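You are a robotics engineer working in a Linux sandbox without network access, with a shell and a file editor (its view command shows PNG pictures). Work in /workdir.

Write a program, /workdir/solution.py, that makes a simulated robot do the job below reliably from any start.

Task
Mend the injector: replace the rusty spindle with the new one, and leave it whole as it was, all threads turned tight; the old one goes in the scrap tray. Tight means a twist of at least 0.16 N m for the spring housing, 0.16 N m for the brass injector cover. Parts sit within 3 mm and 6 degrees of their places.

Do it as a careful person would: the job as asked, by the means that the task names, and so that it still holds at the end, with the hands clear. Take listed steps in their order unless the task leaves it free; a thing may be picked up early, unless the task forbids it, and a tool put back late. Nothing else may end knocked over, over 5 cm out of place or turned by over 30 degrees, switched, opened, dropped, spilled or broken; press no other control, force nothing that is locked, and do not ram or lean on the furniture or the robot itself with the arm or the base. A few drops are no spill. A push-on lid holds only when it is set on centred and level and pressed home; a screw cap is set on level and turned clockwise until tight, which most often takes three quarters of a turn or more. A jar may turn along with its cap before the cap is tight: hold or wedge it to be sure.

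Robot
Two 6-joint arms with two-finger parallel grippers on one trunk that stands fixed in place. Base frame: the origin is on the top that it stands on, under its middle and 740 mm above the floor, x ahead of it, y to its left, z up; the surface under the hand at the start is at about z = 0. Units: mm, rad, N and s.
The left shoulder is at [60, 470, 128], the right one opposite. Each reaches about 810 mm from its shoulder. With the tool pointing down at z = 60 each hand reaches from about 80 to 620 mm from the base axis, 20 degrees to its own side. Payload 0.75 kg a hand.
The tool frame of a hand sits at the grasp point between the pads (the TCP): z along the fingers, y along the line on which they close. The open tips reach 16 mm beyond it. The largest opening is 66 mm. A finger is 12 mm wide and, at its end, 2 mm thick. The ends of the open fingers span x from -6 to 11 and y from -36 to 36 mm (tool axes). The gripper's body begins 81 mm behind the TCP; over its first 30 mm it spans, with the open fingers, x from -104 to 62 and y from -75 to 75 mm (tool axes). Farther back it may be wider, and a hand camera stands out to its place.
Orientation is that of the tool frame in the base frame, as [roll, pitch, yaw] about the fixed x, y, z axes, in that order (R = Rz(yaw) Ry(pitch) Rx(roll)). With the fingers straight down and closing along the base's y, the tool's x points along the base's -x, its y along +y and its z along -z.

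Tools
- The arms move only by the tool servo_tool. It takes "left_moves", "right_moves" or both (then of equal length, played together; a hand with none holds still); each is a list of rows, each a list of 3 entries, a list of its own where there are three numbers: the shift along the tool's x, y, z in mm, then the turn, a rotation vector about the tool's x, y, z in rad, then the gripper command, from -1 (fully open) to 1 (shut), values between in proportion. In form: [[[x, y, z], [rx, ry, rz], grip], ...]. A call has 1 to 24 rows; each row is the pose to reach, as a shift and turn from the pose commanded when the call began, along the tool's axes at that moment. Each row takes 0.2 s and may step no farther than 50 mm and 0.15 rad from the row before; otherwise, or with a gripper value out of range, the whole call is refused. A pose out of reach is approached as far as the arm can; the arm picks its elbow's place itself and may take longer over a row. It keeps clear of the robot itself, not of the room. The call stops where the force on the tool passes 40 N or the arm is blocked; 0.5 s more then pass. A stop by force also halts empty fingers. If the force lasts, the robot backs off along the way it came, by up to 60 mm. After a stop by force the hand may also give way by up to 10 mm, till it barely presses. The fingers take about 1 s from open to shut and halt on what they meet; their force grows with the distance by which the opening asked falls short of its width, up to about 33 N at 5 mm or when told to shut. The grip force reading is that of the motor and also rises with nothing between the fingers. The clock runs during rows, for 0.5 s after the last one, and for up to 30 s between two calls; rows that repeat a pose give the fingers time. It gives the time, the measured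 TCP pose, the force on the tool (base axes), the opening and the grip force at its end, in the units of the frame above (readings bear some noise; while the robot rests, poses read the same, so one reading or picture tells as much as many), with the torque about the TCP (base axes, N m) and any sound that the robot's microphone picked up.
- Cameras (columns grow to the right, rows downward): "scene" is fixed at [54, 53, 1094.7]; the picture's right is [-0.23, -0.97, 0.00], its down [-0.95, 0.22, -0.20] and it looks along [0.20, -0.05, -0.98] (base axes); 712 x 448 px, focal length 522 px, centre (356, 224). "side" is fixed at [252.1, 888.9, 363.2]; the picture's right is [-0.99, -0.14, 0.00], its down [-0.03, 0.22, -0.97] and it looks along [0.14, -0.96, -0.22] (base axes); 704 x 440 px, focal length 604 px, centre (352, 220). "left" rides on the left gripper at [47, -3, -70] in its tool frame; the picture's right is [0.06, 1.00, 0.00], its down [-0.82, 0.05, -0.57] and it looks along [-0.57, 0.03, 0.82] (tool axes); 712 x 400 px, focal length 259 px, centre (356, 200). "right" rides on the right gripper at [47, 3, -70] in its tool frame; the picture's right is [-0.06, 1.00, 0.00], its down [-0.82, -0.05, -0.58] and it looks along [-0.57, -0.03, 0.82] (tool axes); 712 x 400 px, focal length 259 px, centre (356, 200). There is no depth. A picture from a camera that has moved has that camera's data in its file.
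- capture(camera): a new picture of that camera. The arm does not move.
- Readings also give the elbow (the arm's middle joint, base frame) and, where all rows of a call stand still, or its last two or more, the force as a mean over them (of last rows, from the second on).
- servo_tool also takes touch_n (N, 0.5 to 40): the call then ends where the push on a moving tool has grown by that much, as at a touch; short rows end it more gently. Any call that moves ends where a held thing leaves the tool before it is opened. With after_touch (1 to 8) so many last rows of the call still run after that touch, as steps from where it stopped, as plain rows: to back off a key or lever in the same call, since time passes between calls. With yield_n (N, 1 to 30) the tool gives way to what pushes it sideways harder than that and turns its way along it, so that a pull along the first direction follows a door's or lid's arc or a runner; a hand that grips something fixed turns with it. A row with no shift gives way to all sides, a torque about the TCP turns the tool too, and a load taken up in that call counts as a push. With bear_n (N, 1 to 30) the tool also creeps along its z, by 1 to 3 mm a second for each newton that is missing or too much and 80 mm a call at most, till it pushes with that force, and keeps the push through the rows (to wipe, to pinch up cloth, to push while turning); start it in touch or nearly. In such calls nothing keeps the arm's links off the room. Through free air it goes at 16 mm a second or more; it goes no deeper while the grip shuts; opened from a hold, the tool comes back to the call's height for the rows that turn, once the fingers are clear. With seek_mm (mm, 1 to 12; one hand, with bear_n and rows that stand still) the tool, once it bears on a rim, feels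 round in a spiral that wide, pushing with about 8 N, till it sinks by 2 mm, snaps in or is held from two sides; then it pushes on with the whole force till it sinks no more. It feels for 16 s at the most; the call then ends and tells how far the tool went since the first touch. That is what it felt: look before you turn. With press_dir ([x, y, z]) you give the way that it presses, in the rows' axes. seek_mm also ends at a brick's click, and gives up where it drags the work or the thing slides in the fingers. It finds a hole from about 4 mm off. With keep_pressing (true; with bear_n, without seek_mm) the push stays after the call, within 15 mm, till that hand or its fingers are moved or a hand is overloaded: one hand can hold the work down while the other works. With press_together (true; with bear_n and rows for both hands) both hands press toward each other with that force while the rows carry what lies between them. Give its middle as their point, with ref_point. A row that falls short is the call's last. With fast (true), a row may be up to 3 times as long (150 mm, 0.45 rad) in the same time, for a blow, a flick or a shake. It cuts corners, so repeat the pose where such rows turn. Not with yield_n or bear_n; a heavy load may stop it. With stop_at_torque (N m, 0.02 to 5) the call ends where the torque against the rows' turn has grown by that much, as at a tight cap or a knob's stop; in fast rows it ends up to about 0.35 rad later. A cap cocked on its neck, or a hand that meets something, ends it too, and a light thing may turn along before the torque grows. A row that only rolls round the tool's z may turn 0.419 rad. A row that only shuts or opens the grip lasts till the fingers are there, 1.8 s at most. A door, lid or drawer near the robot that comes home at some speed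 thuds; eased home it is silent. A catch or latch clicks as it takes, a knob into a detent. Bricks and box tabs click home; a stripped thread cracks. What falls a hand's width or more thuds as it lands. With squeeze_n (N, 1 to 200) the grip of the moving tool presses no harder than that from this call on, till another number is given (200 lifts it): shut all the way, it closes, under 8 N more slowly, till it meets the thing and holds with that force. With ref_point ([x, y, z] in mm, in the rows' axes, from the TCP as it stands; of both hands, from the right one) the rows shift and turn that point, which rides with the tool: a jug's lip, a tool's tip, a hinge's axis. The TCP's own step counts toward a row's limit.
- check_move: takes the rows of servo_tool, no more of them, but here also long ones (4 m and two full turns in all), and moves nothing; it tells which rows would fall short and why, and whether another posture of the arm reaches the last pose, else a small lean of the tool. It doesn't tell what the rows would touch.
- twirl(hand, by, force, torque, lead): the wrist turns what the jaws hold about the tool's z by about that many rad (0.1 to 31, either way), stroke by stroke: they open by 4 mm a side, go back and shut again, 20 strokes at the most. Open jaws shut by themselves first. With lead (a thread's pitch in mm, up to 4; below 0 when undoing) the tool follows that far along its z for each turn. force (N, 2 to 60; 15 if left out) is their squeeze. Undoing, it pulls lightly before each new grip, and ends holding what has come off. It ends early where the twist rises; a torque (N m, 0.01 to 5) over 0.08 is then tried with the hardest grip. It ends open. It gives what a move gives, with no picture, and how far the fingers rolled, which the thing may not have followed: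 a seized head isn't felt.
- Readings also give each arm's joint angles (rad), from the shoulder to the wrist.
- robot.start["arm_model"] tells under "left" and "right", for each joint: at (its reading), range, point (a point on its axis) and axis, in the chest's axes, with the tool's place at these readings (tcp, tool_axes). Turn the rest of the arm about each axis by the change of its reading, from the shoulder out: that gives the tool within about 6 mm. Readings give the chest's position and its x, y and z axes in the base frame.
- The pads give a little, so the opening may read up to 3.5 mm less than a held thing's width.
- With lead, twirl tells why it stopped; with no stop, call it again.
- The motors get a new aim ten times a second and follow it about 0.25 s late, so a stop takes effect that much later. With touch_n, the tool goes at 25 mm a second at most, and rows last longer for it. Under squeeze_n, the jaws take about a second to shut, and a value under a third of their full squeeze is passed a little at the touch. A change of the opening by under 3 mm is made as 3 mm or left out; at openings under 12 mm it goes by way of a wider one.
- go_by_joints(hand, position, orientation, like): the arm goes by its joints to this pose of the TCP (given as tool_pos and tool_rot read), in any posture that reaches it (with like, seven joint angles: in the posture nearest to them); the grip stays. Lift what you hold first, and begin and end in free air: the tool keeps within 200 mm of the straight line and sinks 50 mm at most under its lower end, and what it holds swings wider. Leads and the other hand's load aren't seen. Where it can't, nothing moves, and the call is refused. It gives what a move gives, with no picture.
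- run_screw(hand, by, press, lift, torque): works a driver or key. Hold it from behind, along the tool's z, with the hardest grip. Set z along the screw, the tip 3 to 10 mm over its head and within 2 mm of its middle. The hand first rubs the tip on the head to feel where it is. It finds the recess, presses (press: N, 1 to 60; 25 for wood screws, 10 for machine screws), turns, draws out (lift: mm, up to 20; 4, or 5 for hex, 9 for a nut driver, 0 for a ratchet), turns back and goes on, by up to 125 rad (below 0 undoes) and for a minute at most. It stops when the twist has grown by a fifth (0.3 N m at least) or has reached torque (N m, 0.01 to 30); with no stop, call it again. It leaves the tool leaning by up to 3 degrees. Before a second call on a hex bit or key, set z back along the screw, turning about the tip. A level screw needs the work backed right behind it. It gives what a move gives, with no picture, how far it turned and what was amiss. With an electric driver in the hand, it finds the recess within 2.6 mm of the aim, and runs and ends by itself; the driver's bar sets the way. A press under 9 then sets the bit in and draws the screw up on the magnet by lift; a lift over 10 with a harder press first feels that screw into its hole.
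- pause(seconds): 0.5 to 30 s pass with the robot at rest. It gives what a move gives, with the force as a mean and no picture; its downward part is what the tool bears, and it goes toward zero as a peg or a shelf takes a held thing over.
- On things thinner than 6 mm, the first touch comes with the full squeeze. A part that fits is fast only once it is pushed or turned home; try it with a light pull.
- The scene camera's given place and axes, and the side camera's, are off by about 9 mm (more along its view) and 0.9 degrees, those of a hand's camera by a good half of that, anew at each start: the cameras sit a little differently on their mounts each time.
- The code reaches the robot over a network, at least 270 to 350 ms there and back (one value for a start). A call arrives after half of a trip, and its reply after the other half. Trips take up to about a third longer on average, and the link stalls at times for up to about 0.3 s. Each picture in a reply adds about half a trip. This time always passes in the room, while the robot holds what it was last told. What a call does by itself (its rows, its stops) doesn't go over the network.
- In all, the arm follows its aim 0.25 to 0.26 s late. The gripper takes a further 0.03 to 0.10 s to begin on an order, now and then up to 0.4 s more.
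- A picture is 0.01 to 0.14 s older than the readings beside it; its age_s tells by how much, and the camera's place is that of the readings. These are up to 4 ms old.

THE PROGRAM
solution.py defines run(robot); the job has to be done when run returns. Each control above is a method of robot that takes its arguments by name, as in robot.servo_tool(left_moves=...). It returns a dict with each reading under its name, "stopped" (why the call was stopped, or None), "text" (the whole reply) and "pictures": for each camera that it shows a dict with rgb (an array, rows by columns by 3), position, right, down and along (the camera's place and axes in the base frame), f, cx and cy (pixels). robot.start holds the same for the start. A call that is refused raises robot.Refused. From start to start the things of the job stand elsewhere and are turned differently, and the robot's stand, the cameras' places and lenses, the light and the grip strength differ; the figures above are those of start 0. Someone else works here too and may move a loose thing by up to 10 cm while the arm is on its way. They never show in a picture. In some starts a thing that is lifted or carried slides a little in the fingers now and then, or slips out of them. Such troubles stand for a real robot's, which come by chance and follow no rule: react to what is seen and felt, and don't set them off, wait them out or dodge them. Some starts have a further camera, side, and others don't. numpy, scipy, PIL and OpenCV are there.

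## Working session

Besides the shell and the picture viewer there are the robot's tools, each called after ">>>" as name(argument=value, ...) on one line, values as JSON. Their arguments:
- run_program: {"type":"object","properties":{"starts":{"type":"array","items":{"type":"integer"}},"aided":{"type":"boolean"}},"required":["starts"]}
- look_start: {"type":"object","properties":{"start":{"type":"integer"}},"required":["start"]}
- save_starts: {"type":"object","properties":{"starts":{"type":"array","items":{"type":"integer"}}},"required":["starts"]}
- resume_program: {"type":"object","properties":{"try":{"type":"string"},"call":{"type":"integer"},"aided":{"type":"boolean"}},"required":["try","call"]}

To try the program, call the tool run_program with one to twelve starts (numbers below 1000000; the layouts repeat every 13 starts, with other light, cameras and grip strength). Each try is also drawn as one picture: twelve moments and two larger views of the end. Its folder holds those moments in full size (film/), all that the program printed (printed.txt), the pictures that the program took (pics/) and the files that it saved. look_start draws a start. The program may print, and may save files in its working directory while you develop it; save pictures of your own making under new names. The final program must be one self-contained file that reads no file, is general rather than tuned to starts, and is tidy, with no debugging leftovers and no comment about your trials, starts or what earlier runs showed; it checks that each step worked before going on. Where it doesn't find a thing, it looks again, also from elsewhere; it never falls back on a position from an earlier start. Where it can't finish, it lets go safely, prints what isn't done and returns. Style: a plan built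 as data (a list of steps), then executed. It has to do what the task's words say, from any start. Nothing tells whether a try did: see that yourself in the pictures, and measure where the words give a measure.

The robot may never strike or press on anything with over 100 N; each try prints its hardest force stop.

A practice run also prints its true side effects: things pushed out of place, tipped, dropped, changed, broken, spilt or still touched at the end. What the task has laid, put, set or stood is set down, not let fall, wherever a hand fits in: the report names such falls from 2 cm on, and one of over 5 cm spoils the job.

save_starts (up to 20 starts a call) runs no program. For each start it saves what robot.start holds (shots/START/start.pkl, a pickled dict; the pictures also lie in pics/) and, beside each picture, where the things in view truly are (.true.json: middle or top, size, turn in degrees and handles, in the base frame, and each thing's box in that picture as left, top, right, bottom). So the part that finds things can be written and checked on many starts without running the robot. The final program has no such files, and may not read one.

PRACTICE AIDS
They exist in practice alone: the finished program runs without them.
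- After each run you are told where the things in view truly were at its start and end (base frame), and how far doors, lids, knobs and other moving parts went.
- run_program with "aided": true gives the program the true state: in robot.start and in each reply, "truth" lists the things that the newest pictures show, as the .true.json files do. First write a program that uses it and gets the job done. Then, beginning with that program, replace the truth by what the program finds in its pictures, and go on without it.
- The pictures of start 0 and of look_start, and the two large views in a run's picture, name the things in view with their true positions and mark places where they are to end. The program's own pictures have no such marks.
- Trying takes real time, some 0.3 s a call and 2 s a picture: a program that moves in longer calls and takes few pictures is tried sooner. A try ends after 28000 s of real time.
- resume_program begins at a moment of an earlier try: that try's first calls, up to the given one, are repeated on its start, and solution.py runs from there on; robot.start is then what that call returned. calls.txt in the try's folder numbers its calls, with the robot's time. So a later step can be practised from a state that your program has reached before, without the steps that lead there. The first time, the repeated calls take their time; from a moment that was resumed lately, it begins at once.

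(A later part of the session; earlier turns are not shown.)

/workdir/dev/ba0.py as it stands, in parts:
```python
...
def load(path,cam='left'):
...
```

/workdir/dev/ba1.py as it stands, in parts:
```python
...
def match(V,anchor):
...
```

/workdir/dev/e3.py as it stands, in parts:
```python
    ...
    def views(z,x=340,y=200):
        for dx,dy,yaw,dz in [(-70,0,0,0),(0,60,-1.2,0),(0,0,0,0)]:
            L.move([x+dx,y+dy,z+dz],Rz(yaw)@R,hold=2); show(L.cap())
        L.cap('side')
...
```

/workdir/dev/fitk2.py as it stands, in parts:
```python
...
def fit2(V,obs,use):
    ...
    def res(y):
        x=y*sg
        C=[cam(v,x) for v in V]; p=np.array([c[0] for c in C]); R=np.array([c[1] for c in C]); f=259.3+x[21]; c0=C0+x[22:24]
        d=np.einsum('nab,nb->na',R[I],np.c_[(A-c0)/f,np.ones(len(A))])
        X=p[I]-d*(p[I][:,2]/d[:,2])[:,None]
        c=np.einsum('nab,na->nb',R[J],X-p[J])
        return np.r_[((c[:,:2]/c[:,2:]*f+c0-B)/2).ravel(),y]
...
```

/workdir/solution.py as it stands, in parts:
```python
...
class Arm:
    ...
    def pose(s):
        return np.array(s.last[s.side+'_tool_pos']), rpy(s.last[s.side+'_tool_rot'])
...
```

```bash
cd /workdir/dev; cat > ov2.py <<'E'
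from fitk2 import *
out=[]
for s,i in((0,21),(12,22),(13,23),(13,21)):
    V=pickle.load(open(f'V9_{s}.pkl','rb')); v=V[i]
    im=(np.clip((v['rgb']/255.)**0.55,0,1)*255).astype(np.uint8).copy()
    w=v['r']['left_grip_width']/2
    def pr(X):
        c=(np.array(X)@v['Rtool'].T+v['ptool']-v['pc'])@v['Rc']; return c[:,:2]/c[:,2:]*259.3+C0
    for sg in(1,-1):
        for poly,col in (([(-6,w,16),(6,w,16),(26,w,-45),(-26,w,-45)],(0,255,0)),([(6,w+2,16),(26,w+14,-45),(26,w,-45),(6,w,16)],(255,0,0))):
            P=pr([(x,sg*y,z) for x,y,z in poly]); cv2.polylines(im,[(P*16).astype(np.int32)],True,col,1,cv2.LINE_AA,4)
    out.append(im[::-1,::-1])
# side view of the whole hand
d=pickle.load(open('../shots/6/start.pkl','rb')); P=d['pictures']['side']; im=(np.clip((P['rgb']/255.)**0.6,0,1)*255).astype(np.uint8).copy()
R=np.array([P['right'],P['down'],P['along']]).T; Rt=Rot.from_euler('xyz',d['left_tool_rot']).as_matrix()
def pr(X):
    c=(np.array(X)@Rt.T+d['left_tool_pos']-P['position'])@R; return c[:,:2]/c[:,2:]*P['f']+[P['cx'],P['cy']]
for x in range(-160,81,20):
    for z in range(-200,21,20):
        a=pr([(x,0,z)])[0]; cv2.circle(im,(int(a[0]),int(a[1])),2 if x==0 or z==0 else 1,(0,255,0) if x%100 or z%100 else (255,0,0),-1)
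a=cv2.resize(im[:250,:445],(712*2,800),interpolation=cv2.INTER_CUBIC)
cv2.imwrite('../m0.png',np.vstack([np.hstack(out[:2]),np.hstack(out[2:]),a])[:,:,::-1])
E
python3 ov2.py
```

```text
(no output)
```

View /workdir/m0.png

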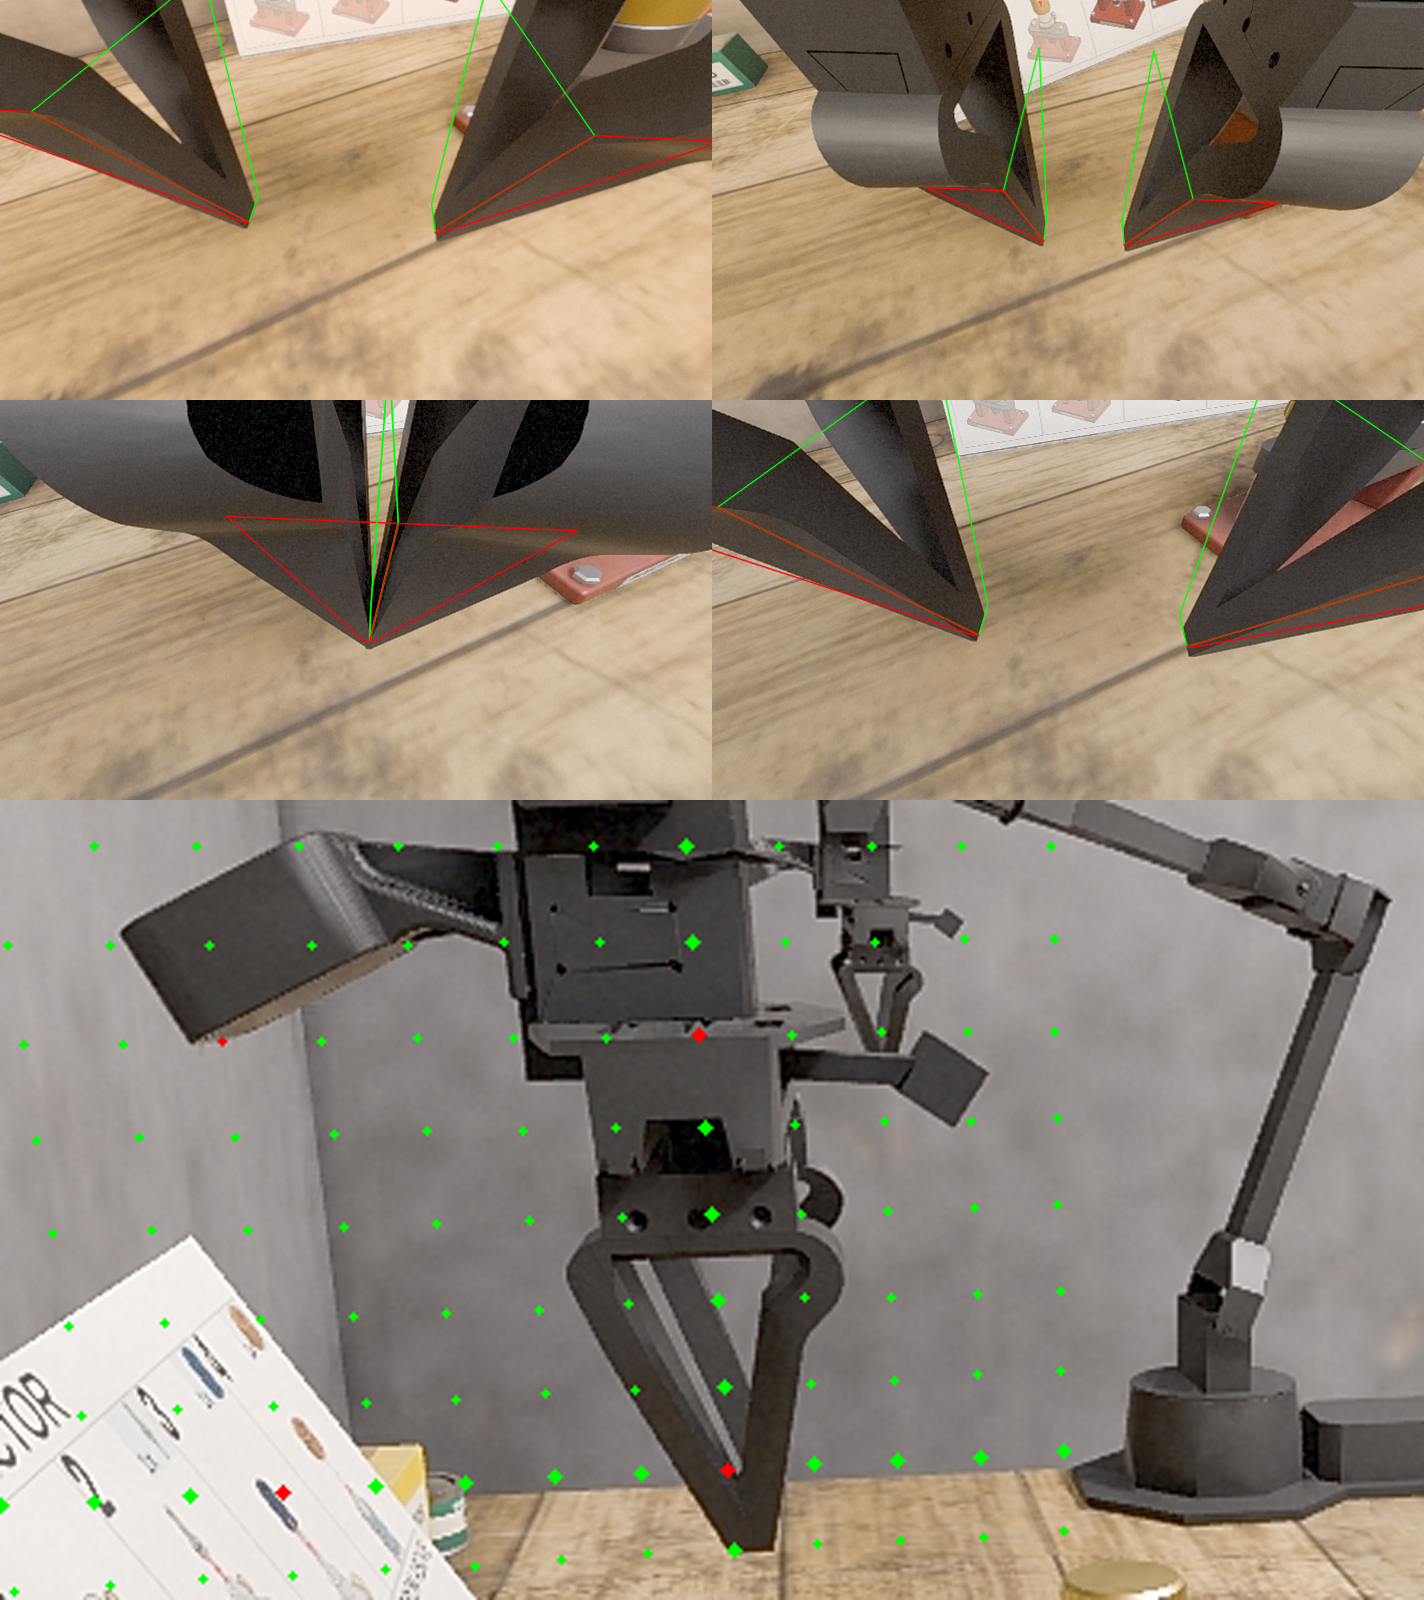

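```bash
mkdir -p /workdir/src; cd /workdir/src; cat > 10_base.py <<'E'
"""Replace the rusty spindle of the injector with the new one.

The arm first calibrates itself and its hand camera on the grain of the bench.  Every part is then
found, measured in the hand and checked in its place by fitting its outline to hand pictures.
Units are mm, rad, N and s; the bench top is z = 0.
"""
import itertools
from dataclasses import dataclass

import cv2
import numpy as np
from scipy.optimize import least_squares
from scipy.spatial.transform import Rotation


class Trouble(Exception):
    """A step did not work out; the message tells why."""


# ---------------------------------------------------------------- geometry

EX, EY, EZ = np.eye(3)
DOWN = np.diag([-1.0, 1.0, -1.0])


def turn(vector):
    return Rotation.from_rotvec(vector).as_matrix()


def turn_of(matrix):
    return Rotation.from_matrix(matrix).as_rotvec()


def about_z(angle):
    c, s = np.cos(angle), np.sin(angle)
    return np.array([[c, -s, 0], [s, c, 0], [0, 0, 1.0]])


def about_y(angle):
    c, s = np.cos(angle), np.sin(angle)
    return np.array([[c, 0, s], [0, 1.0, 0], [-s, 0, c]])


def length(v):
    return np.linalg.norm(v, axis=-1)


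def unit(v):
    v = np.asarray(v, float)
    return v / np.maximum(length(v), 1e-9)[..., None]


def heading(angle):
    return np.array([np.cos(angle), np.sin(angle), 0.0])


def angle_between(a, b):
    return float(np.arctan2(length(np.cross(a, b)), a @ b))


def swing(a, b):
    """The shortest turn that takes the direction a to the direction b."""
    pivot = np.cross(a, b)
    if length(pivot) < 1e-9:
        pivot = np.cross(a, EX if abs(a[0]) < 0.9 else EY)
    return turn(unit(pivot) * angle_between(a, b))


def grid(*axes):
    return np.stack(np.meshgrid(*axes, indexing="ij"), -1).reshape(-1, len(axes)).astype(float)


def spread(half, step):
    count = int(round(half / step))
    return np.arange(-count, count + 1) * step


@dataclass
class Pose:
    """A frame: its origin p and its axes, the columns of R."""
    p: np.ndarray
    R: np.ndarray

    @property
    def axis(self):
        return self.R[:, 2]

    def __matmul__(self, other):
        return Pose(self.p + self.R @ other.p, self.R @ other.R)

    def inverse(self):
        return Pose(-self.R.T @ self.p, self.R.T)

    def outer(self, points):
        return np.asarray(points, float) @ self.R.T + self.p

    def inner(self, points):
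        return (np.asarray(points, float) - self.p) @ self.R

    def moved(self, shift):
        return Pose(self.p + shift, self.R)


def standing(x, y, z=0.0, yaw=0.0):
    return Pose(np.array([x, y, z], float), about_z(yaw))


E
cat > 30_arm.py <<'E'
# ---------------------------------------------------------------- the arm

UPPER_ARM = np.array([59.55, 0.0, 300.0])
FOREARM = 300.0
HAND = 199.75
JOINT_LOW = np.array([-3.0, -1.7, 0.45, -2.9, 0.3, -2.98])
JOINT_HIGH = np.array([3.0, 1.17, 3.0, 2.9, 2.13, 2.98])
# How far a joint's command is ahead of the joint while it slides backward or forward.
LAG_BACK = np.array([-2.0, -24.0, -6.5, -3.0, -4.0, -3.0]) * 1e-3
LAG_FORTH = np.array([2.0, 3.0, 6.5, 3.0, 4.0, 3.0]) * 1e-3
FULL_OPENING = 66.0


def arm_frames(q):
    """Elbow, wrist and tool pose for the joint angles q, seen from the shoulder."""
    R = about_z(q[0]) @ about_y(q[1])
    elbow = R @ UPPER_ARM
    R = R @ about_y(q[2])
    wrist = elbow + R[:, 2] * FOREARM
    R = R @ about_z(q[3]) @ about_y(q[4]) @ about_z(q[5])
    return elbow, wrist, Pose(wrist + R[:, 2] * HAND, R)


def joints_for(tool):
    """Joint angles (elbow up, wrist bent forward) for a tool pose seen from the shoulder."""
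    wrist = tool.p - tool.axis * HAND
    upper, crook = length(UPPER_ARM), np.arctan2(UPPER_ARM[0], UPPER_ARM[2])
    cosine = np.clip((wrist @ wrist - upper ** 2 - FOREARM ** 2) / (2 * upper * FOREARM), -1, 1)
    bend = np.arccos(cosine)
    waist = np.arctan2(wrist[1], wrist[0])
    shoulder = (np.arctan2(np.hypot(*wrist[:2]), wrist[2]) - crook
                - np.arctan2(FOREARM * np.sin(bend), upper + FOREARM * cosine))
    M = (about_z(waist) @ about_y(shoulder + bend + crook)).T @ tool.R
    return np.array([waist, shoulder, bend + crook, np.arctan2(M[1, 2], M[0, 2]),
                     np.arccos(np.clip(M[2, 2], -1, 1)), np.arctan2(M[2, 1], -M[2, 0])])


def within_limits(q):
    return bool(np.all((q > JOINT_LOW) & (q < JOINT_HIGH)))


def picture_pose(picture):
    axes = np.array([picture["right"], picture["down"], picture["along"]], float).T
    return Pose(np.array(picture["position"], float), Rotation.from_matrix(axes).as_matrix())


class Arm:
    """One arm.  Poses given to it and taken from it are true ones, as far as it is calibrated."""

    # Expected size of the errors: joint zeros, camera turn, camera shift, base lean, base shift.
    ERROR_SIZES = np.array([0.02] + [0.04] * 4 + [0.02] + [0.01] * 3 + [7.0] * 3 + [0.003] * 2 + [2.0] * 2)

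    def __init__(self, robot, side):
        self.robot, self.side = robot, side
        self.shoulder = np.array(robot.start["chest position"]) + robot.start["arm_model"][side]["point"][1]
        self.errors = np.zeros(len(self.ERROR_SIZES))
        self.calibrated = False
        self.lag = np.clip(0.0, LAG_BACK, LAG_FORTH)
        self.opening = FULL_OPENING
        self.read(robot.start)
        self.mount = self.read_tool().inverse() @ picture_pose(robot.start["pictures"][side])
        self.home = self.q.copy()

    # -- where it is

    def read(self, reply):
        self.reply = reply
        self.q = joints_for(self.read_tool().moved(-self.shoulder))
        self.width = float(reply[self.side + "_grip_width"])

    def read_tool(self):
        return Pose(np.array(self.reply[self.side + "_tool_pos"], float),
                    Rotation.from_euler("xyz", self.reply[self.side + "_tool_rot"]).as_matrix())

    def base(self, errors=None):
        errors = self.errors if errors is None else errors
        return Pose(self.shoulder + [errors[14], errors[15], 0], turn([errors[12], errors[13], 0]))

    def tool_at(self, q, errors=None):
        errors = self.errors if errors is None else errors
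        return self.base(errors) @ arm_frames(q + errors[:6])[2]

    def camera_at(self, q, errors=None):
        errors = self.errors if errors is None else errors
        return self.tool_at(q, errors) @ Pose(self.mount.p + errors[9:12], turn(errors[6:9]) @ self.mount.R)

    @property
    def tool(self):
        return self.tool_at(self.q)

    def joints(self, tool):
        return joints_for(self.base().inverse() @ tool) - self.errors[:6]

    def twist(self):
        """The torque read about the tool's z."""
        return float(np.array(self.reply[self.side + "_wrist_torque"]) @ self.tool.axis)

    def look(self):
        picture = self.robot.capture(camera=self.side)["pictures"][self.side]
        q = joints_for((picture_pose(picture) @ self.mount.inverse()).moved(-self.shoulder))
        view = View(picture, self.camera_at(q))
        view.arm, view.q, view.tool = self, q, self.tool_at(q)
        view.hide_fingers(self.width)
        return view

    # -- moving

    def send(self, aims, free=True, **options):
        """Command a run of joint angles.  In free air the lag is known to stay within its band."""
        start = self.q + self.lag
        origin = arm_frames(start)[2].inverse()
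        grip = float(np.clip(1 - 2 * self.opening / FULL_OPENING, -1, 1))
        poses = [origin @ arm_frames(aim)[2] for aim in aims]
        turns = [turn_of(pose.R) for pose in poses]
        rows = [[pose.p.tolist(), vector.tolist(), grip] for pose, vector in zip(poses, turns)]
        self.read(self.robot.servo_tool(**{self.side + "_moves": rows}, **options))
        stopped = self.reply["stopped"]
        self.lag = aims[-1] - self.q
        if stopped:
            self.lag = (LAG_BACK + LAG_FORTH) / 2
        elif free:
            self.lag = np.clip(self.lag, LAG_BACK, LAG_FORTH)
        return stopped

    def follow(self, path, pace, free=True):
        """Run along a path of joint angles at up to pace mm a row, leading each joint by its friction."""
        path = np.vstack([self.q, path])
        poses = [arm_frames(q)[2] for q in path]
        gaps = [max(length(b.p - a.p), 300 * length(turn_of(a.R.T @ b.R)), 1e-6)
                for a, b in zip(poses, poses[1:])]
        way = np.r_[0, np.cumsum(gaps)]
        count = int(np.ceil(way[-1] / pace))
        marks = np.arange(1, count + 1) * way[-1] / count
        if count > 2:
            marks = np.r_[marks[0] / 3, marks[:-1], way[-1] - marks[0] / 3, way[-1]]
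        points = np.array([np.interp(marks, way, column) for column in path.T]).T
        for chunk in np.array_split(points, -(-len(points) // 24)):
            lag, last, aims = self.lag, self.q, []
            moving = np.abs(chunk - self.q).max(0) > 4e-4
            for q in chunk:
                ahead = np.where(q > last, LAG_FORTH, LAG_BACK)
                lag = np.where(moving, lag + np.clip(400 * np.abs(q - last), 0, 1) * (ahead - lag), lag)
                aims.append(q + lag)
                last = q
            stopped = self.send(self.thinned(aims), free)
            if stopped:
                raise Trouble(f"the {self.side} arm was stopped: {stopped}")

    def thinned(self, aims):
        """The aims, with a halfway point before the first if that is too long a step."""
        step = arm_frames(self.q + self.lag)[2].inverse() @ arm_frames(aims[0])[2]
        if len(aims) < 24 and (length(step.p) > 40 or length(turn_of(step.R)) > 0.12):
            return [(self.q + self.lag + aims[0]) / 2] + aims
        return aims

    def line(self, start, goal):
        """Joint angles along the straight line between two tool poses."""
        vector = turn_of(goal.R @ start.R.T)
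        count = int(max(length(goal.p - start.p) / 12, length(vector) / 0.08)) + 1
        return np.array([self.joints(Pose(start.p + (goal.p - start.p) * k, turn(vector * k) @ start.R))
                         for k in np.arange(1, count + 1) / count])

    def glide(self, goal, pace=12, free=True):
        path = self.line(self.tool, goal)
        if np.abs(np.diff(np.vstack([self.q, path]), axis=0)).max() > 0.5:
            raise Trouble(f"the {self.side} arm cannot go straight there")
        self.follow(path, pace, free)

    def settle(self, goal, point=(0, 0, 16), across=0.6, along=1.2, lean=0.015, tries=7):
        """Nudge single joints till a point of the tool (in its frame) is where the goal pose has it."""
        target = goal.outer(point)
        scale = np.array([across, across, along, lean, lean, 0.05])

        def miss(q):
            tool = self.tool_at(q)
            return np.r_[target - tool.outer(point), turn_of(goal.R @ tool.R.T)] / scale

        for _ in range(tries):
            error = miss(self.q)
            if length(error[:2]) < 1 and np.abs(error[2:]).max() < 1:
                return True
            effect = np.array([error - miss(self.q + 1e-3 * e) for e in np.eye(6)]).T / 1e-3
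            options = []
            for chosen in itertools.product([False, True], repeat=6):
                chosen = np.array(chosen)
                if chosen.any():
                    step = np.zeros(6)
                    step[chosen] = np.linalg.lstsq(effect[:, chosen], error, rcond=None)[0]
                    slack = np.where(step > 0, LAG_FORTH, LAG_BACK) - self.lag
                    scatter = chosen * (1.2e-3 + 0.1 * np.abs(slack)) * length(effect.T)
                    options.append((np.sum((error - effect @ step) ** 2) + np.sum(scatter ** 2),
                                    step + chosen * slack))
            change = min(options, key=lambda option: option[0])[1]
            count = int(np.abs(change).max() / 0.03) + 2
            if self.send([self.q + self.lag + change * (k + 1) / count for k in range(count)]):
                raise Trouble(f"the {self.side} arm was stopped: {self.reply['stopped']}")
        return length(miss(self.q)[:3]) < 2

    def grip(self, opening, **options):
        self.opening = opening
        return self.send([self.q + self.lag] * 2, free=False, **options)


E
cat > 20_view.py <<'E'
# ---------------------------------------------------------------- pictures

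# Convex pieces of a finger as (x, y outward from its pad, z) in the tool frame.
FINGER_PIECES = (
    [(x, y, z) for xs, ys, z in (((-3, 9), (0, 2.5), 16.5), ((-33, 21), (0, 15), -42)) for x in xs for y in ys],
    [(x, y, z) for xs, ys, z in (((-20, 22), (0, 18), -38), ((-33, 29), (0, 30), -47), ((-25, 25), (0, 70), -64))
     for x in xs for y in ys])


def sample(image, pixels, outside=0.0):
    """The image's values at the given pixel positions (last axis: column, row)."""
    flat = np.asarray(pixels, np.float32).reshape(-1, 2)
    padded = np.zeros((-(-len(flat) // 1000) * 1000, 2), np.float32)
    padded[:len(flat)] = np.clip(flat, -1e4, 1e4)
    values = cv2.remap(image, padded.reshape(-1, 1000, 2), None, cv2.INTER_LINEAR,
                       borderMode=cv2.BORDER_CONSTANT, borderValue=outside)
    return values.reshape((-1,) + image.shape[2:])[:len(flat)].reshape(pixels.shape[:-1] + image.shape[2:])


class View:
    """A picture with the pose of its camera."""

    def __init__(self, picture, camera):
        self.rgb = np.ascontiguousarray(picture["rgb"], np.uint8)
        self.camera = camera
        self.f = float(picture["f"])
        self.centre = np.array([picture["cx"], picture["cy"]], float) - 0.5
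        self.clear = np.zeros(self.rgb.shape[:2], np.float32)
        self.clear[2:-2, 2:-2] = 1
        self.arm = self.q = self.tool = None
        self.maps = {}

    def project(self, points):
        local = self.camera.inner(points)
        return local[..., :2] / np.maximum(local[..., 2:], 3.0) * self.f + self.centre

    def rays(self, pixels):
        flat = (np.asarray(pixels, float) - self.centre) / self.f
        return np.concatenate([flat, np.ones(flat.shape[:-1] + (1,))], -1)

    def hide_fingers(self, width):
        for piece, side in itertools.product(FINGER_PIECES, (1, -1)):
            corners = (np.array(piece) + [0, width / 2 + 0.2, 0]) * [1, side, 1]
            pixels = np.round(self.project(self.tool.outer(corners))).astype(np.int32)
            cv2.fillConvexPoly(self.clear, cv2.convexHull(pixels), 0)

    def plan_view(self, image, corner, size, scale):
        """The image laid out on the bench top; column u, row v shows the point corner + scale * (u, v)."""
        lens = np.array([[self.f, 0, self.centre[0]], [0, self.f, self.centre[1]], [0, 0, 1]])
        plane = np.c_[EX * scale, EY * scale, np.r_[corner, 0] - self.camera.p]
        homography = lens @ self.camera.R.T @ plane
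        flat = cv2.warpPerspective(image, homography, size, flags=cv2.INTER_LINEAR | cv2.WARP_INVERSE_MAP)
        u, v = np.meshgrid(np.arange(size[0]), np.arange(size[1]))
        flat[homography[2, 0] * u + homography[2, 1] * v + homography[2, 2] <= 1] = 0
        return flat

    def gradients(self, blur):
        """Products gx gx, gx gy, gy gy of the colour gradients, which tell how strong an edge is in any direction."""
        if ("edges", blur) not in self.maps:
            logs = cv2.GaussianBlur(np.log(self.rgb.astype(np.float32) + 25), (0, 0), blur)
            mix = np.array([[0.4, 0.4, 0.2], [1.5, -1.5, 0], [0.6, 0.6, -1.2]], np.float32)
            channels = cv2.transform(logs, mix)
            gx, gy = (cv2.Sobel(channels, -1, *order) * (np.hypot(blur, 1.2) / 8) for order in ((1, 0), (0, 1)))
            self.maps["edges", blur] = np.dstack([(gx * gx).sum(2), (gx * gy).sum(2), (gy * gy).sum(2)])
        return self.maps["edges", blur]

    def edge_strength(self, pixels, normals, blur):
        """From 0 to 1: how clearly the picture has an edge with the given normal at each position."""
        xx, xy, yy = np.moveaxis(sample(self.gradients(blur), pixels), -1, 0)
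        across = xx * normals[..., 0] ** 2 + 2 * xy * normals[..., 0] * normals[..., 1] + yy * normals[..., 1] ** 2
        strength = np.sqrt(np.maximum(across - 3 * (xx + yy - across), 0))
        return strength / (strength + 0.1)


# ---------------------------------------------------------------- calibration

def grain_features(view):
    """Distinct spots of the bench's grain: their pixels and descriptors."""
    if "grain" not in view.maps:
        scale = np.clip(view.camera.p[2] / 300, 0.7, 1.2)
        ahead = view.camera.p[:2] + view.camera.axis[:2] * min(view.camera.p[2], 300) * 0.7
        corner = ahead - 330 * scale
        flat = view.plan_view(view.rgb, corner, (660, 660), scale)
        usable = view.plan_view(view.clear, corner, (660, 660), scale) > 0.99
        usable = cv2.erode(usable.astype(np.uint8), np.ones((9, 9), np.uint8))
        grey = cv2.cvtColor(flat, cv2.COLOR_RGB2GRAY)
        grey = cv2.convertScaleAbs(grey, alpha=130 / max(np.median(grey[usable > 0]), 20) if usable.any() else 1)
        points, descriptors = cv2.SIFT_create(1500, contrastThreshold=0.015).detectAndCompute(grey, usable)
        places = np.array([point.pt for point in points]).reshape(-1, 2) * scale + corner
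        view.maps["grain"] = (places, view.project(np.c_[places, np.zeros(len(places))]), descriptors)
    return view.maps["grain"]


def shared_grain(first, second):
    """Pixels in two views that show the same spots of the bench top."""
    (places_a, pixels_a, marks_a), (places_b, pixels_b, marks_b) = grain_features(first), grain_features(second)
    none = np.zeros((0, 2)), np.zeros((0, 2))
    if min(len(places_a), len(places_b)) < 20:
        return none
    pairs = np.array([(best.queryIdx, best.trainIdx)
                      for best, runner_up in cv2.BFMatcher().knnMatch(marks_a, marks_b, k=2)
                      if best.distance < 0.75 * runner_up.distance], int).reshape(-1, 2)
    pairs = pairs[length(places_a[pairs[:, 0]] - places_b[pairs[:, 1]]) < 70]
    if len(pairs) < 15:
        return none
    a, b = pixels_a[pairs[:, 0]], pixels_b[pairs[:, 1]]
    agreeing = cv2.findHomography(a, b, cv2.RANSAC, 1.5)[1]
    if agreeing is None or agreeing.sum() < 15:
        return none
    return a[agreeing.ravel() > 0], b[agreeing.ravel() > 0]


def calibrate(arm, views):
    """Find the arm's errors that make the views agree on the bench top.  Other arms' views stay as they are."""
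    matches = [(i, j, *shared_grain(views[i], views[j])) for i, j in itertools.combinations(range(len(views)), 2)
               if arm in (views[i].arm, views[j].arm)]
    matches = [(i, j, a[::len(a) // 80 + 1], b[::len(a) // 80 + 1]) for i, j, a, b in matches if len(a)]
    if len(matches) < 10:
        return False
    first, second = (np.concatenate([np.full(len(match[2]), match[k]) for match in matches]) for k in (0, 1))
    rays = np.concatenate([views[i].rays(a) for i, _, a, _ in matches])
    seen = np.concatenate([views[j].rays(b)[:, :2] for _, j, _, b in matches])

    def misfit(scaled):
        cameras = [arm.camera_at(view.q, scaled * arm.ERROR_SIZES) if view.arm is arm else view.camera
                   for view in views]
        p, R = np.array([camera.p for camera in cameras]), np.array([camera.R for camera in cameras])
        out = np.einsum("nab,nb->na", R[first], rays)
        spots = p[first] - out * (p[first, 2] / out[:, 2])[:, None]
        local = np.einsum("nab,na->nb", R[second], spots - p[second])
        return np.r_[((local[:, :2] / local[:, 2:] - seen) * views[0].f / 2).ravel(), scaled]

    scaled = arm.errors / arm.ERROR_SIZES
    for tolerance in (3.0, 0.3):
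        scaled = least_squares(misfit, scaled, loss="soft_l1", f_scale=tolerance, max_nfev=40).x
    typical = 2 * np.median(length(misfit(scaled)[:-len(scaled)].reshape(-1, 2)))
    trace("calibrate", len(matches), len(rays), typical, scaled * arm.ERROR_SIZES * np.where(arm.ERROR_SIZES < 1, 1e3, 1))
    if typical > 1.2:
        return False
    arm.errors = scaled * arm.ERROR_SIZES
    for view in views:
        if view.arm is arm:
            view.camera, view.tool = arm.camera_at(view.q), arm.tool_at(view.q)
    return True


E
cat > 05_dbg.txt <<'E'
import pickle as _pickle, time as _time
np.set_printoptions(suppress=True, precision=2, linewidth=200)
_T0=_time.time()
def trace(*a):
    print(*[('%.2f'%x if isinstance(x,float) else x) for x in a], flush=True)
E
cat > /workdir/dev/x1.py <<'E'
VIEWS=[]
def snap(arm,tag):
    v=arm.look(); r=arm.robot.capture if False else None
    VIEWS.append(dict(tag=tag,rgb=v.rgb,q=v.q,cam=(v.camera.p,v.camera.R),tool=(v.tool.p,v.tool.R),w=arm.width,truth=TRUTH(arm)))
    return v
def TRUTH(arm): return {t['name']:t for t in arm.reply.get('truth',[])}
def tinfo(arm,name):
    t=TRUTH(arm).get(name)
    return None if t is None else (t['centre'],t['yaw'],t['tilt'])
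def say(arm,tag,name=None):
    s=arm.side
    trace(tag,arm.reply['clock'],arm.tool.p,'F',arm.reply[s+'_ft_force'],'tw',arm.twist(),'w',arm.width,arm.reply[s+'_grip_force'],tinfo(arm,name) if name else '',[l for l in arm.reply['text'].split('\n') if not l.startswith(('right','chest','left','clock'))])
def hover(x,y,z,yaw=0,pitch=0,roll=0): return Pose(np.array([x,y,z],float),about_z(yaw)@turn([roll,0,0])@about_y(pitch)@DOWN)
def jmove(arm,goal,pace=30):
    q=arm.joints(goal); assert within_limits(q),q
    arm.follow(arm.q+(q-arm.q)*np.linspace(0,1,12)[1:,None],pace)
def survey(arm,c):
    V=[]
    for a in [(-20,60,310,0),(-20,-80,310,-0.6),(0,-100,240,-1.3),(0,0,220,-2.2),(0,0,220,-1.0,0.3),(-60,0,220,0),(0,-60,220,1.2),(0,0,240,0,0.4),(-20,0,240,0,-0.2,-0.4),(-20,130,160,-0.6)]:
        jmove(arm,hover(c[0]+a[0],c[1]+a[1],*a[2:])); V.append(arm.look())
    trace(calibrate(arm,V))
    return V
def run(robot):
    arm=Arm(robot,'left'); c=TRUTH(arm)['brass injector cover']['centre']
    V=survey(arm,c)
    rng=np.random.RandomState(0)
    jmove(arm,hover(c[0],c[1],230))
    for k in range(14):
        g=hover(c[0]+rng.randn()*3,c[1]+rng.randn()*3,200+25*(k%2==0)*(k<8))
        arm.glide(g); out=[]
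        for i in range(7):
            e=arm.tool.outer([0,0,40])-g.outer([0,0,40]); out.append('(%.1f %.1f %.1f)'%tuple(e))
            t=arm.reply['clock']; arm.settle(g,(0,0,40),tries=1)
            if t==arm.reply['clock']: break
        trace(*out)
E
cat > /workdir/dev/build.sh <<'E'
#!/bin/bash
# usage: build.sh [experiment file]
cd /workdir/src
{ cat 10_base.py 05_dbg.txt; for f in [2-9]*.py; do cat $f; done; for f in "$@"; do cat /workdir/dev/$f; done; } > /workdir/solution.py
cp /workdir/solution.py /workdir/dev/sol.py
python3 -c "import ast;ast.parse(open('/workdir/solution.py').read())"
E
chmod +x /workdir/dev/build.sh; /workdir/dev/build.sh x1.py
```

```text
(no output)
```

>>> run_program(starts=[0,12], aided=true)

```text
start 0: the program ran to its end; ended at 129 s after 90 calls; force stops 0; side effects: none; picture: runs/010_start0/film.png
truly, at the start (base frame, mm): new spindle middle [286.0, 129.0, 38.0], turned 158.0 degrees; brass injector cover middle [340.0, 200.0, 114.0], turned -90.0 degrees; scrap tray top [430.0, -20.0, 4.0], turned -90.0 degrees; leaflet middle [664.0, 179.0, 133.0], turned -107.0 degrees
truly, at the end (base frame, mm): new spindle middle [286.0, 129.0, 38.0], turned 158.0 degrees; brass injector cover middle [340.0, 200.0, 114.0], turned -90.0 degrees; scrap tray top [430.0, -20.0, 4.0], turned -90.0 degrees; spindle block middle [310.0, 0.0, 15.0], turned -90.0 degrees; scrap tray middle [430.0, -20.0, 14.0], turned -90.0 degrees; leaflet middle [664.0, 179.0, 133.0], turned -107.0 degrees
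calibrate 45 2721 0.37 [ -0.01   5.23  -2.22  38.77 -11.13   9.05   7.84   4.12   1.61   2.33  -4.14   4.86   2.44  -2.7    0.     0.  ]
True
(-0.6 -1.3 2.2) (1.5 -0.0 -2.1) (1.1 -0.1 -2.3) (-0.4 -0.8 -1.9) (-0.9 -0.2 0.1) (-1.0 0.1 0.4) (0.5 0.4 -0.1)
(0.8 0.2 0.7) (0.5 0.8 0.8) (0.4 0.9 0.8) (-1.1 -0.2 0.8) (-0.7 -0.2 0.8) (0.6 0.0 1.0)
(-0.3 1.3 1.7) (-0.2 0.3 1.3) (-0.5 -0.6 0.1) (0.4 -0.6 -1.7) (0.5 -0.6 -1.5) (-0.3 0.1 1.1)
(0.4 0.3 -1.7) (0.2 0.5 -1.4) (0.1 0.1 0.0)
(-0.5 1.4 -0.7) (-0.5 0.4 2.2) (0.1 -0.6 2.8) (0.5 -1.1 -0.0) (0.3 -0.8 -0.3) (-1.5 1.0 -0.2) (-1.3 0.4 -0.1)
(0.0 -0.4 1.1)
(1.7 0.7 0.7) (-0.0 0.5 0.1)
(0.4 -1.1 1.3) (-0.3 -0.5 -0.2)
(-1.5 1.0 -0.7) (1.0 0.8 -0.3) (0.8 0.3 -0.2) (-0.6 -1.3 0.2) (1.2 -0.1 0.2) (-0.7 0.1 0.1) (-0.1 -1.6 0.2)
(2.2 0.1 -0.9) (-0.7 0.1 -0.7) (-0.2 0.1 -0.6)
(0.4 -1.5 0.1) (-1.3 -0.4 -0.9) (-2.1 0.5 -0.9) (-1.1 0.4 -0.2) (-0.3 0.7 0.2) (1.0 0.1 1.1) (1.8 -0.7 0.9)
(-1.9 1.7 2.5) (1.4 -0.2 -0.2) (-0.6 0.1 -0.4) (0.1 -1.7 -0.4) (0.1 -1.1 -0.2) (-0.3 0.6 -0.5) (-0.2 0.6 -0.4)
(-0.6 0.1 -1.0) (0.9 -1.3 -0.5) (0.5 -0.0 -0.5)
(3.0 -1.1 -2.3) (0.1 0.8 -0.0) (-0.1 -0.1 0.3)

start 12: the program ran to its end; ended at 123 s after 86 calls; force stops 0; side effects: none; picture: runs/010_start12/film.png
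truly, at the start (base frame, mm): new spindle middle [146.0, 56.0, 10.0], turned -104.0 degrees; brass injector cover middle [340.0, 200.0, 114.0], turned -90.0 degrees; scrap tray top [430.0, -20.0, 4.0], turned -90.0 degrees; spindle block middle [244.0, 43.0, 15.0], turned -102.0 degrees; leaflet middle [633.0, 289.0, 133.0], turned -74.0 degrees
truly, at the end (base frame, mm): new spindle middle [146.0, 56.0, 10.0], turned -104.0 degrees; brass injector cover middle [340.0, 200.0, 114.0], turned -90.0 degrees; scrap tray top [430.0, -20.0, 4.0], turned -90.0 degrees; spindle block middle [244.0, 43.0, 15.0], turned -102.0 degrees; scrap tray middle [430.0, -20.0, 14.0], turned -90.0 degrees; leaflet middle [633.0, 289.0, 133.0], turned -74.0 degrees
calibrate 45 2785 0.35 [  0.01   3.83 -12.06 -22.03 -11.63  20.32  -2.51   5.25   1.36   5.18   6.28 -11.23   1.51   2.09   0.     0.  ]
True
(-1.6 -0.9 0.1) (2.8 -1.5 -0.2) (1.1 -1.4 0.0) (-0.5 0.7 0.1) (-0.7 0.5 0.2) (1.5 -1.1 0.0) (1.5 -1.1 -0.2)
(0.4 0.8 -2.9) (0.1 0.0 -0.0)
(-1.0 0.8 1.8) (-1.1 -0.1 1.7) (-0.2 -0.2 -0.3)
(1.0 -1.1 -1.6) (0.5 -0.7 -2.3) (-0.0 0.1 -0.6)
(-2.1 2.0 -0.7) (0.2 -0.5 2.6) (1.4 -1.5 3.0) (1.1 -1.4 1.8) (-0.8 0.5 -1.9) (-1.3 0.9 0.7) (-0.2 0.0 1.1)
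(1.0 -1.0 2.9) (0.1 0.1 -0.7)
(-0.7 2.3 -1.8) (-0.8 0.8 0.1) (0.3 -0.9 -0.0) (-0.1 0.6 0.2)
(0.7 -0.3 -0.1) (-0.4 -0.9 -1.1) (0.9 0.6 -1.3) (-0.1 -0.5 -1.7) (-0.2 -0.3 -1.0)
(-2.0 0.3 2.0) (0.7 -0.5 -0.5) (0.5 1.8 -0.5) (-0.4 0.7 -0.1) (0.9 -0.4 0.3) (1.0 -0.5 0.3) (-0.6 -0.3 0.1)
(2.3 -0.6 -1.3) (0.1 -0.4 -0.5)
(1.5 -0.0 -0.3) (-0.0 -1.0 -0.5) (0.2 -0.1 -0.6)
(-2.5 2.8 0.2) (0.8 -0.2 0.0) (0.2 -0.7 0.2) (-0.2 0.6 0.4) (-0.2 0.5 0.6)
(-0.1 -1.5 -0.6) (0.9 -0.1 -0.7) (-0.9 0.3 -0.5) (0.5 -0.9 -0.3) (0.7 -1.0 -0.3) (-1.2 0.8 -0.3) (-0.3 0.1 -0.4)
(2.1 -1.0 -2.9) (0.5 -1.3 0.9) (-0.6 0.8 -0.5) (0.7 0.4 -0.8) (-1.2 -0.6 0.4) (-0.1 -0.5 0.4)
```

```bash
cd /workdir; ls; ls src dev runs; cat dev/build.sh; wc -l src/*; cat src/05_dbg.txt; cat src/10_base.py
```

```text
dev
m0.png
m1.png
m2.png
pics
runs
shots
solution.py
src
start0
t1.py
t2.py
dev:
O9_0.pkl
O9_12.pkl
O9_13.pkl
O9_6.pkl
V3.pkl
V9_0.pkl
V9_12.pkl
V9_13.pkl
V9_6.pkl
an1.py
an2.py
ba0.py
ba1.py
build.sh
e1.py
e2.py
e3.py
e4.py
e5.py
fitk.py
fitk2.py
k0.py
kin.py
lib0.py
mont.py
ov.py
ov2.py
sol.py
x1.py

runs:
002_start7
003_start0
004_start0
005_start0
006_start0
007_start0
008_start0
008_start1
009_start0
009_start12
009_start13
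009_start6
010_start0
010_start12

src:
05_dbg.txt
10_base.py
20_view.py
30_arm.py
#!/bin/bash
# usage: build.sh [experiment file]
cd /workdir/src
{ cat 10_base.py 05_dbg.txt; for f in [2-9]*.py; do cat $f; done; for f in "$@"; do cat /workdir/dev/$f; done; } > /workdir/solution.py
cp /workdir/solution.py /workdir/dev/sol.py
python3 -c "import ast;ast.parse(open('/workdir/solution.py').read())"
    5 src/05_dbg.txt
  107 src/10_base.py
  146 src/20_view.py
  203 src/30_arm.py
  461 total
import pickle as _pickle, time as _time
np.set_printoptions(suppress=True, precision=2, linewidth=200)
_T0=_time.time()
def trace(*a):
    print(*[('%.2f'%x if isinstance(x,float) else x) for x in a], flush=True)
"""Replace the rusty spindle of the injector with the new one.

The arm first calibrates itself and its hand camera on the grain of the bench.  Every part is then
found, measured in the hand and checked in its place by fitting its outline to hand pictures.
Units are mm, rad, N and s; the bench top is z = 0.
"""
import itertools
from dataclasses import dataclass

import cv2
import numpy as np
from scipy.optimize import least_squares
from scipy.spatial.transform import Rotation


class Trouble(Exception):
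    """A step did not work out; the message tells why."""


# ---------------------------------------------------------------- geometry

EX, EY, EZ = np.eye(3)
DOWN = np.diag([-1.0, 1.0, -1.0])


def turn(vector):
    return Rotation.from_rotvec(vector).as_matrix()


def turn_of(matrix):
    return Rotation.from_matrix(matrix).as_rotvec()


def about_z(angle):
    c, s = np.cos(angle), np.sin(angle)
    return np.array([[c, -s, 0], [s, c, 0], [0, 0, 1.0]])


def about_y(angle):
    c, s = np.cos(angle), np.sin(angle)
    return np.array([[c, 0, s], [0, 1.0, 0], [-s, 0, c]])


def length(v):
    return np.linalg.norm(v, axis=-1)


def unit(v):
    v = np.asarray(v, float)
    return v / np.maximum(length(v), 1e-9)[..., None]


def heading(angle):
    return np.array([np.cos(angle), np.sin(angle), 0.0])


def angle_between(a, b):
    return float(np.arctan2(length(np.cross(a, b)), a @ b))


def swing(a, b):
    """The shortest turn that takes the direction a to the direction b."""
    pivot = np.cross(a, b)
    if length(pivot) < 1e-9:
        pivot = np.cross(a, EX if abs(a[0]) < 0.9 else EY)
    return turn(unit(pivot) * angle_between(a, b))


def grid(*axes):
    return np.stack(np.meshgrid(*axes, indexing="ij"), -1).reshape(-1, len(axes)).astype(float)


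def spread(half, step):
    count = int(round(half / step))
    return np.arange(-count, count + 1) * step


@dataclass
class Pose:
    """A frame: its origin p and its axes, the columns of R."""
    p: np.ndarray
    R: np.ndarray

    @property
    def axis(self):
        return self.R[:, 2]

    def __matmul__(self, other):
        return Pose(self.p + self.R @ other.p, self.R @ other.R)

    def inverse(self):
        return Pose(-self.R.T @ self.p, self.R.T)

    def outer(self, points):
        return np.asarray(points, float) @ self.R.T + self.p

    def inner(self, points):
        return (np.asarray(points, float) - self.p) @ self.R

    def moved(self, shift):
        return Pose(self.p + shift, self.R)


def standing(x, y, z=0.0, yaw=0.0):
    return Pose(np.array([x, y, z], float), about_z(yaw))
```

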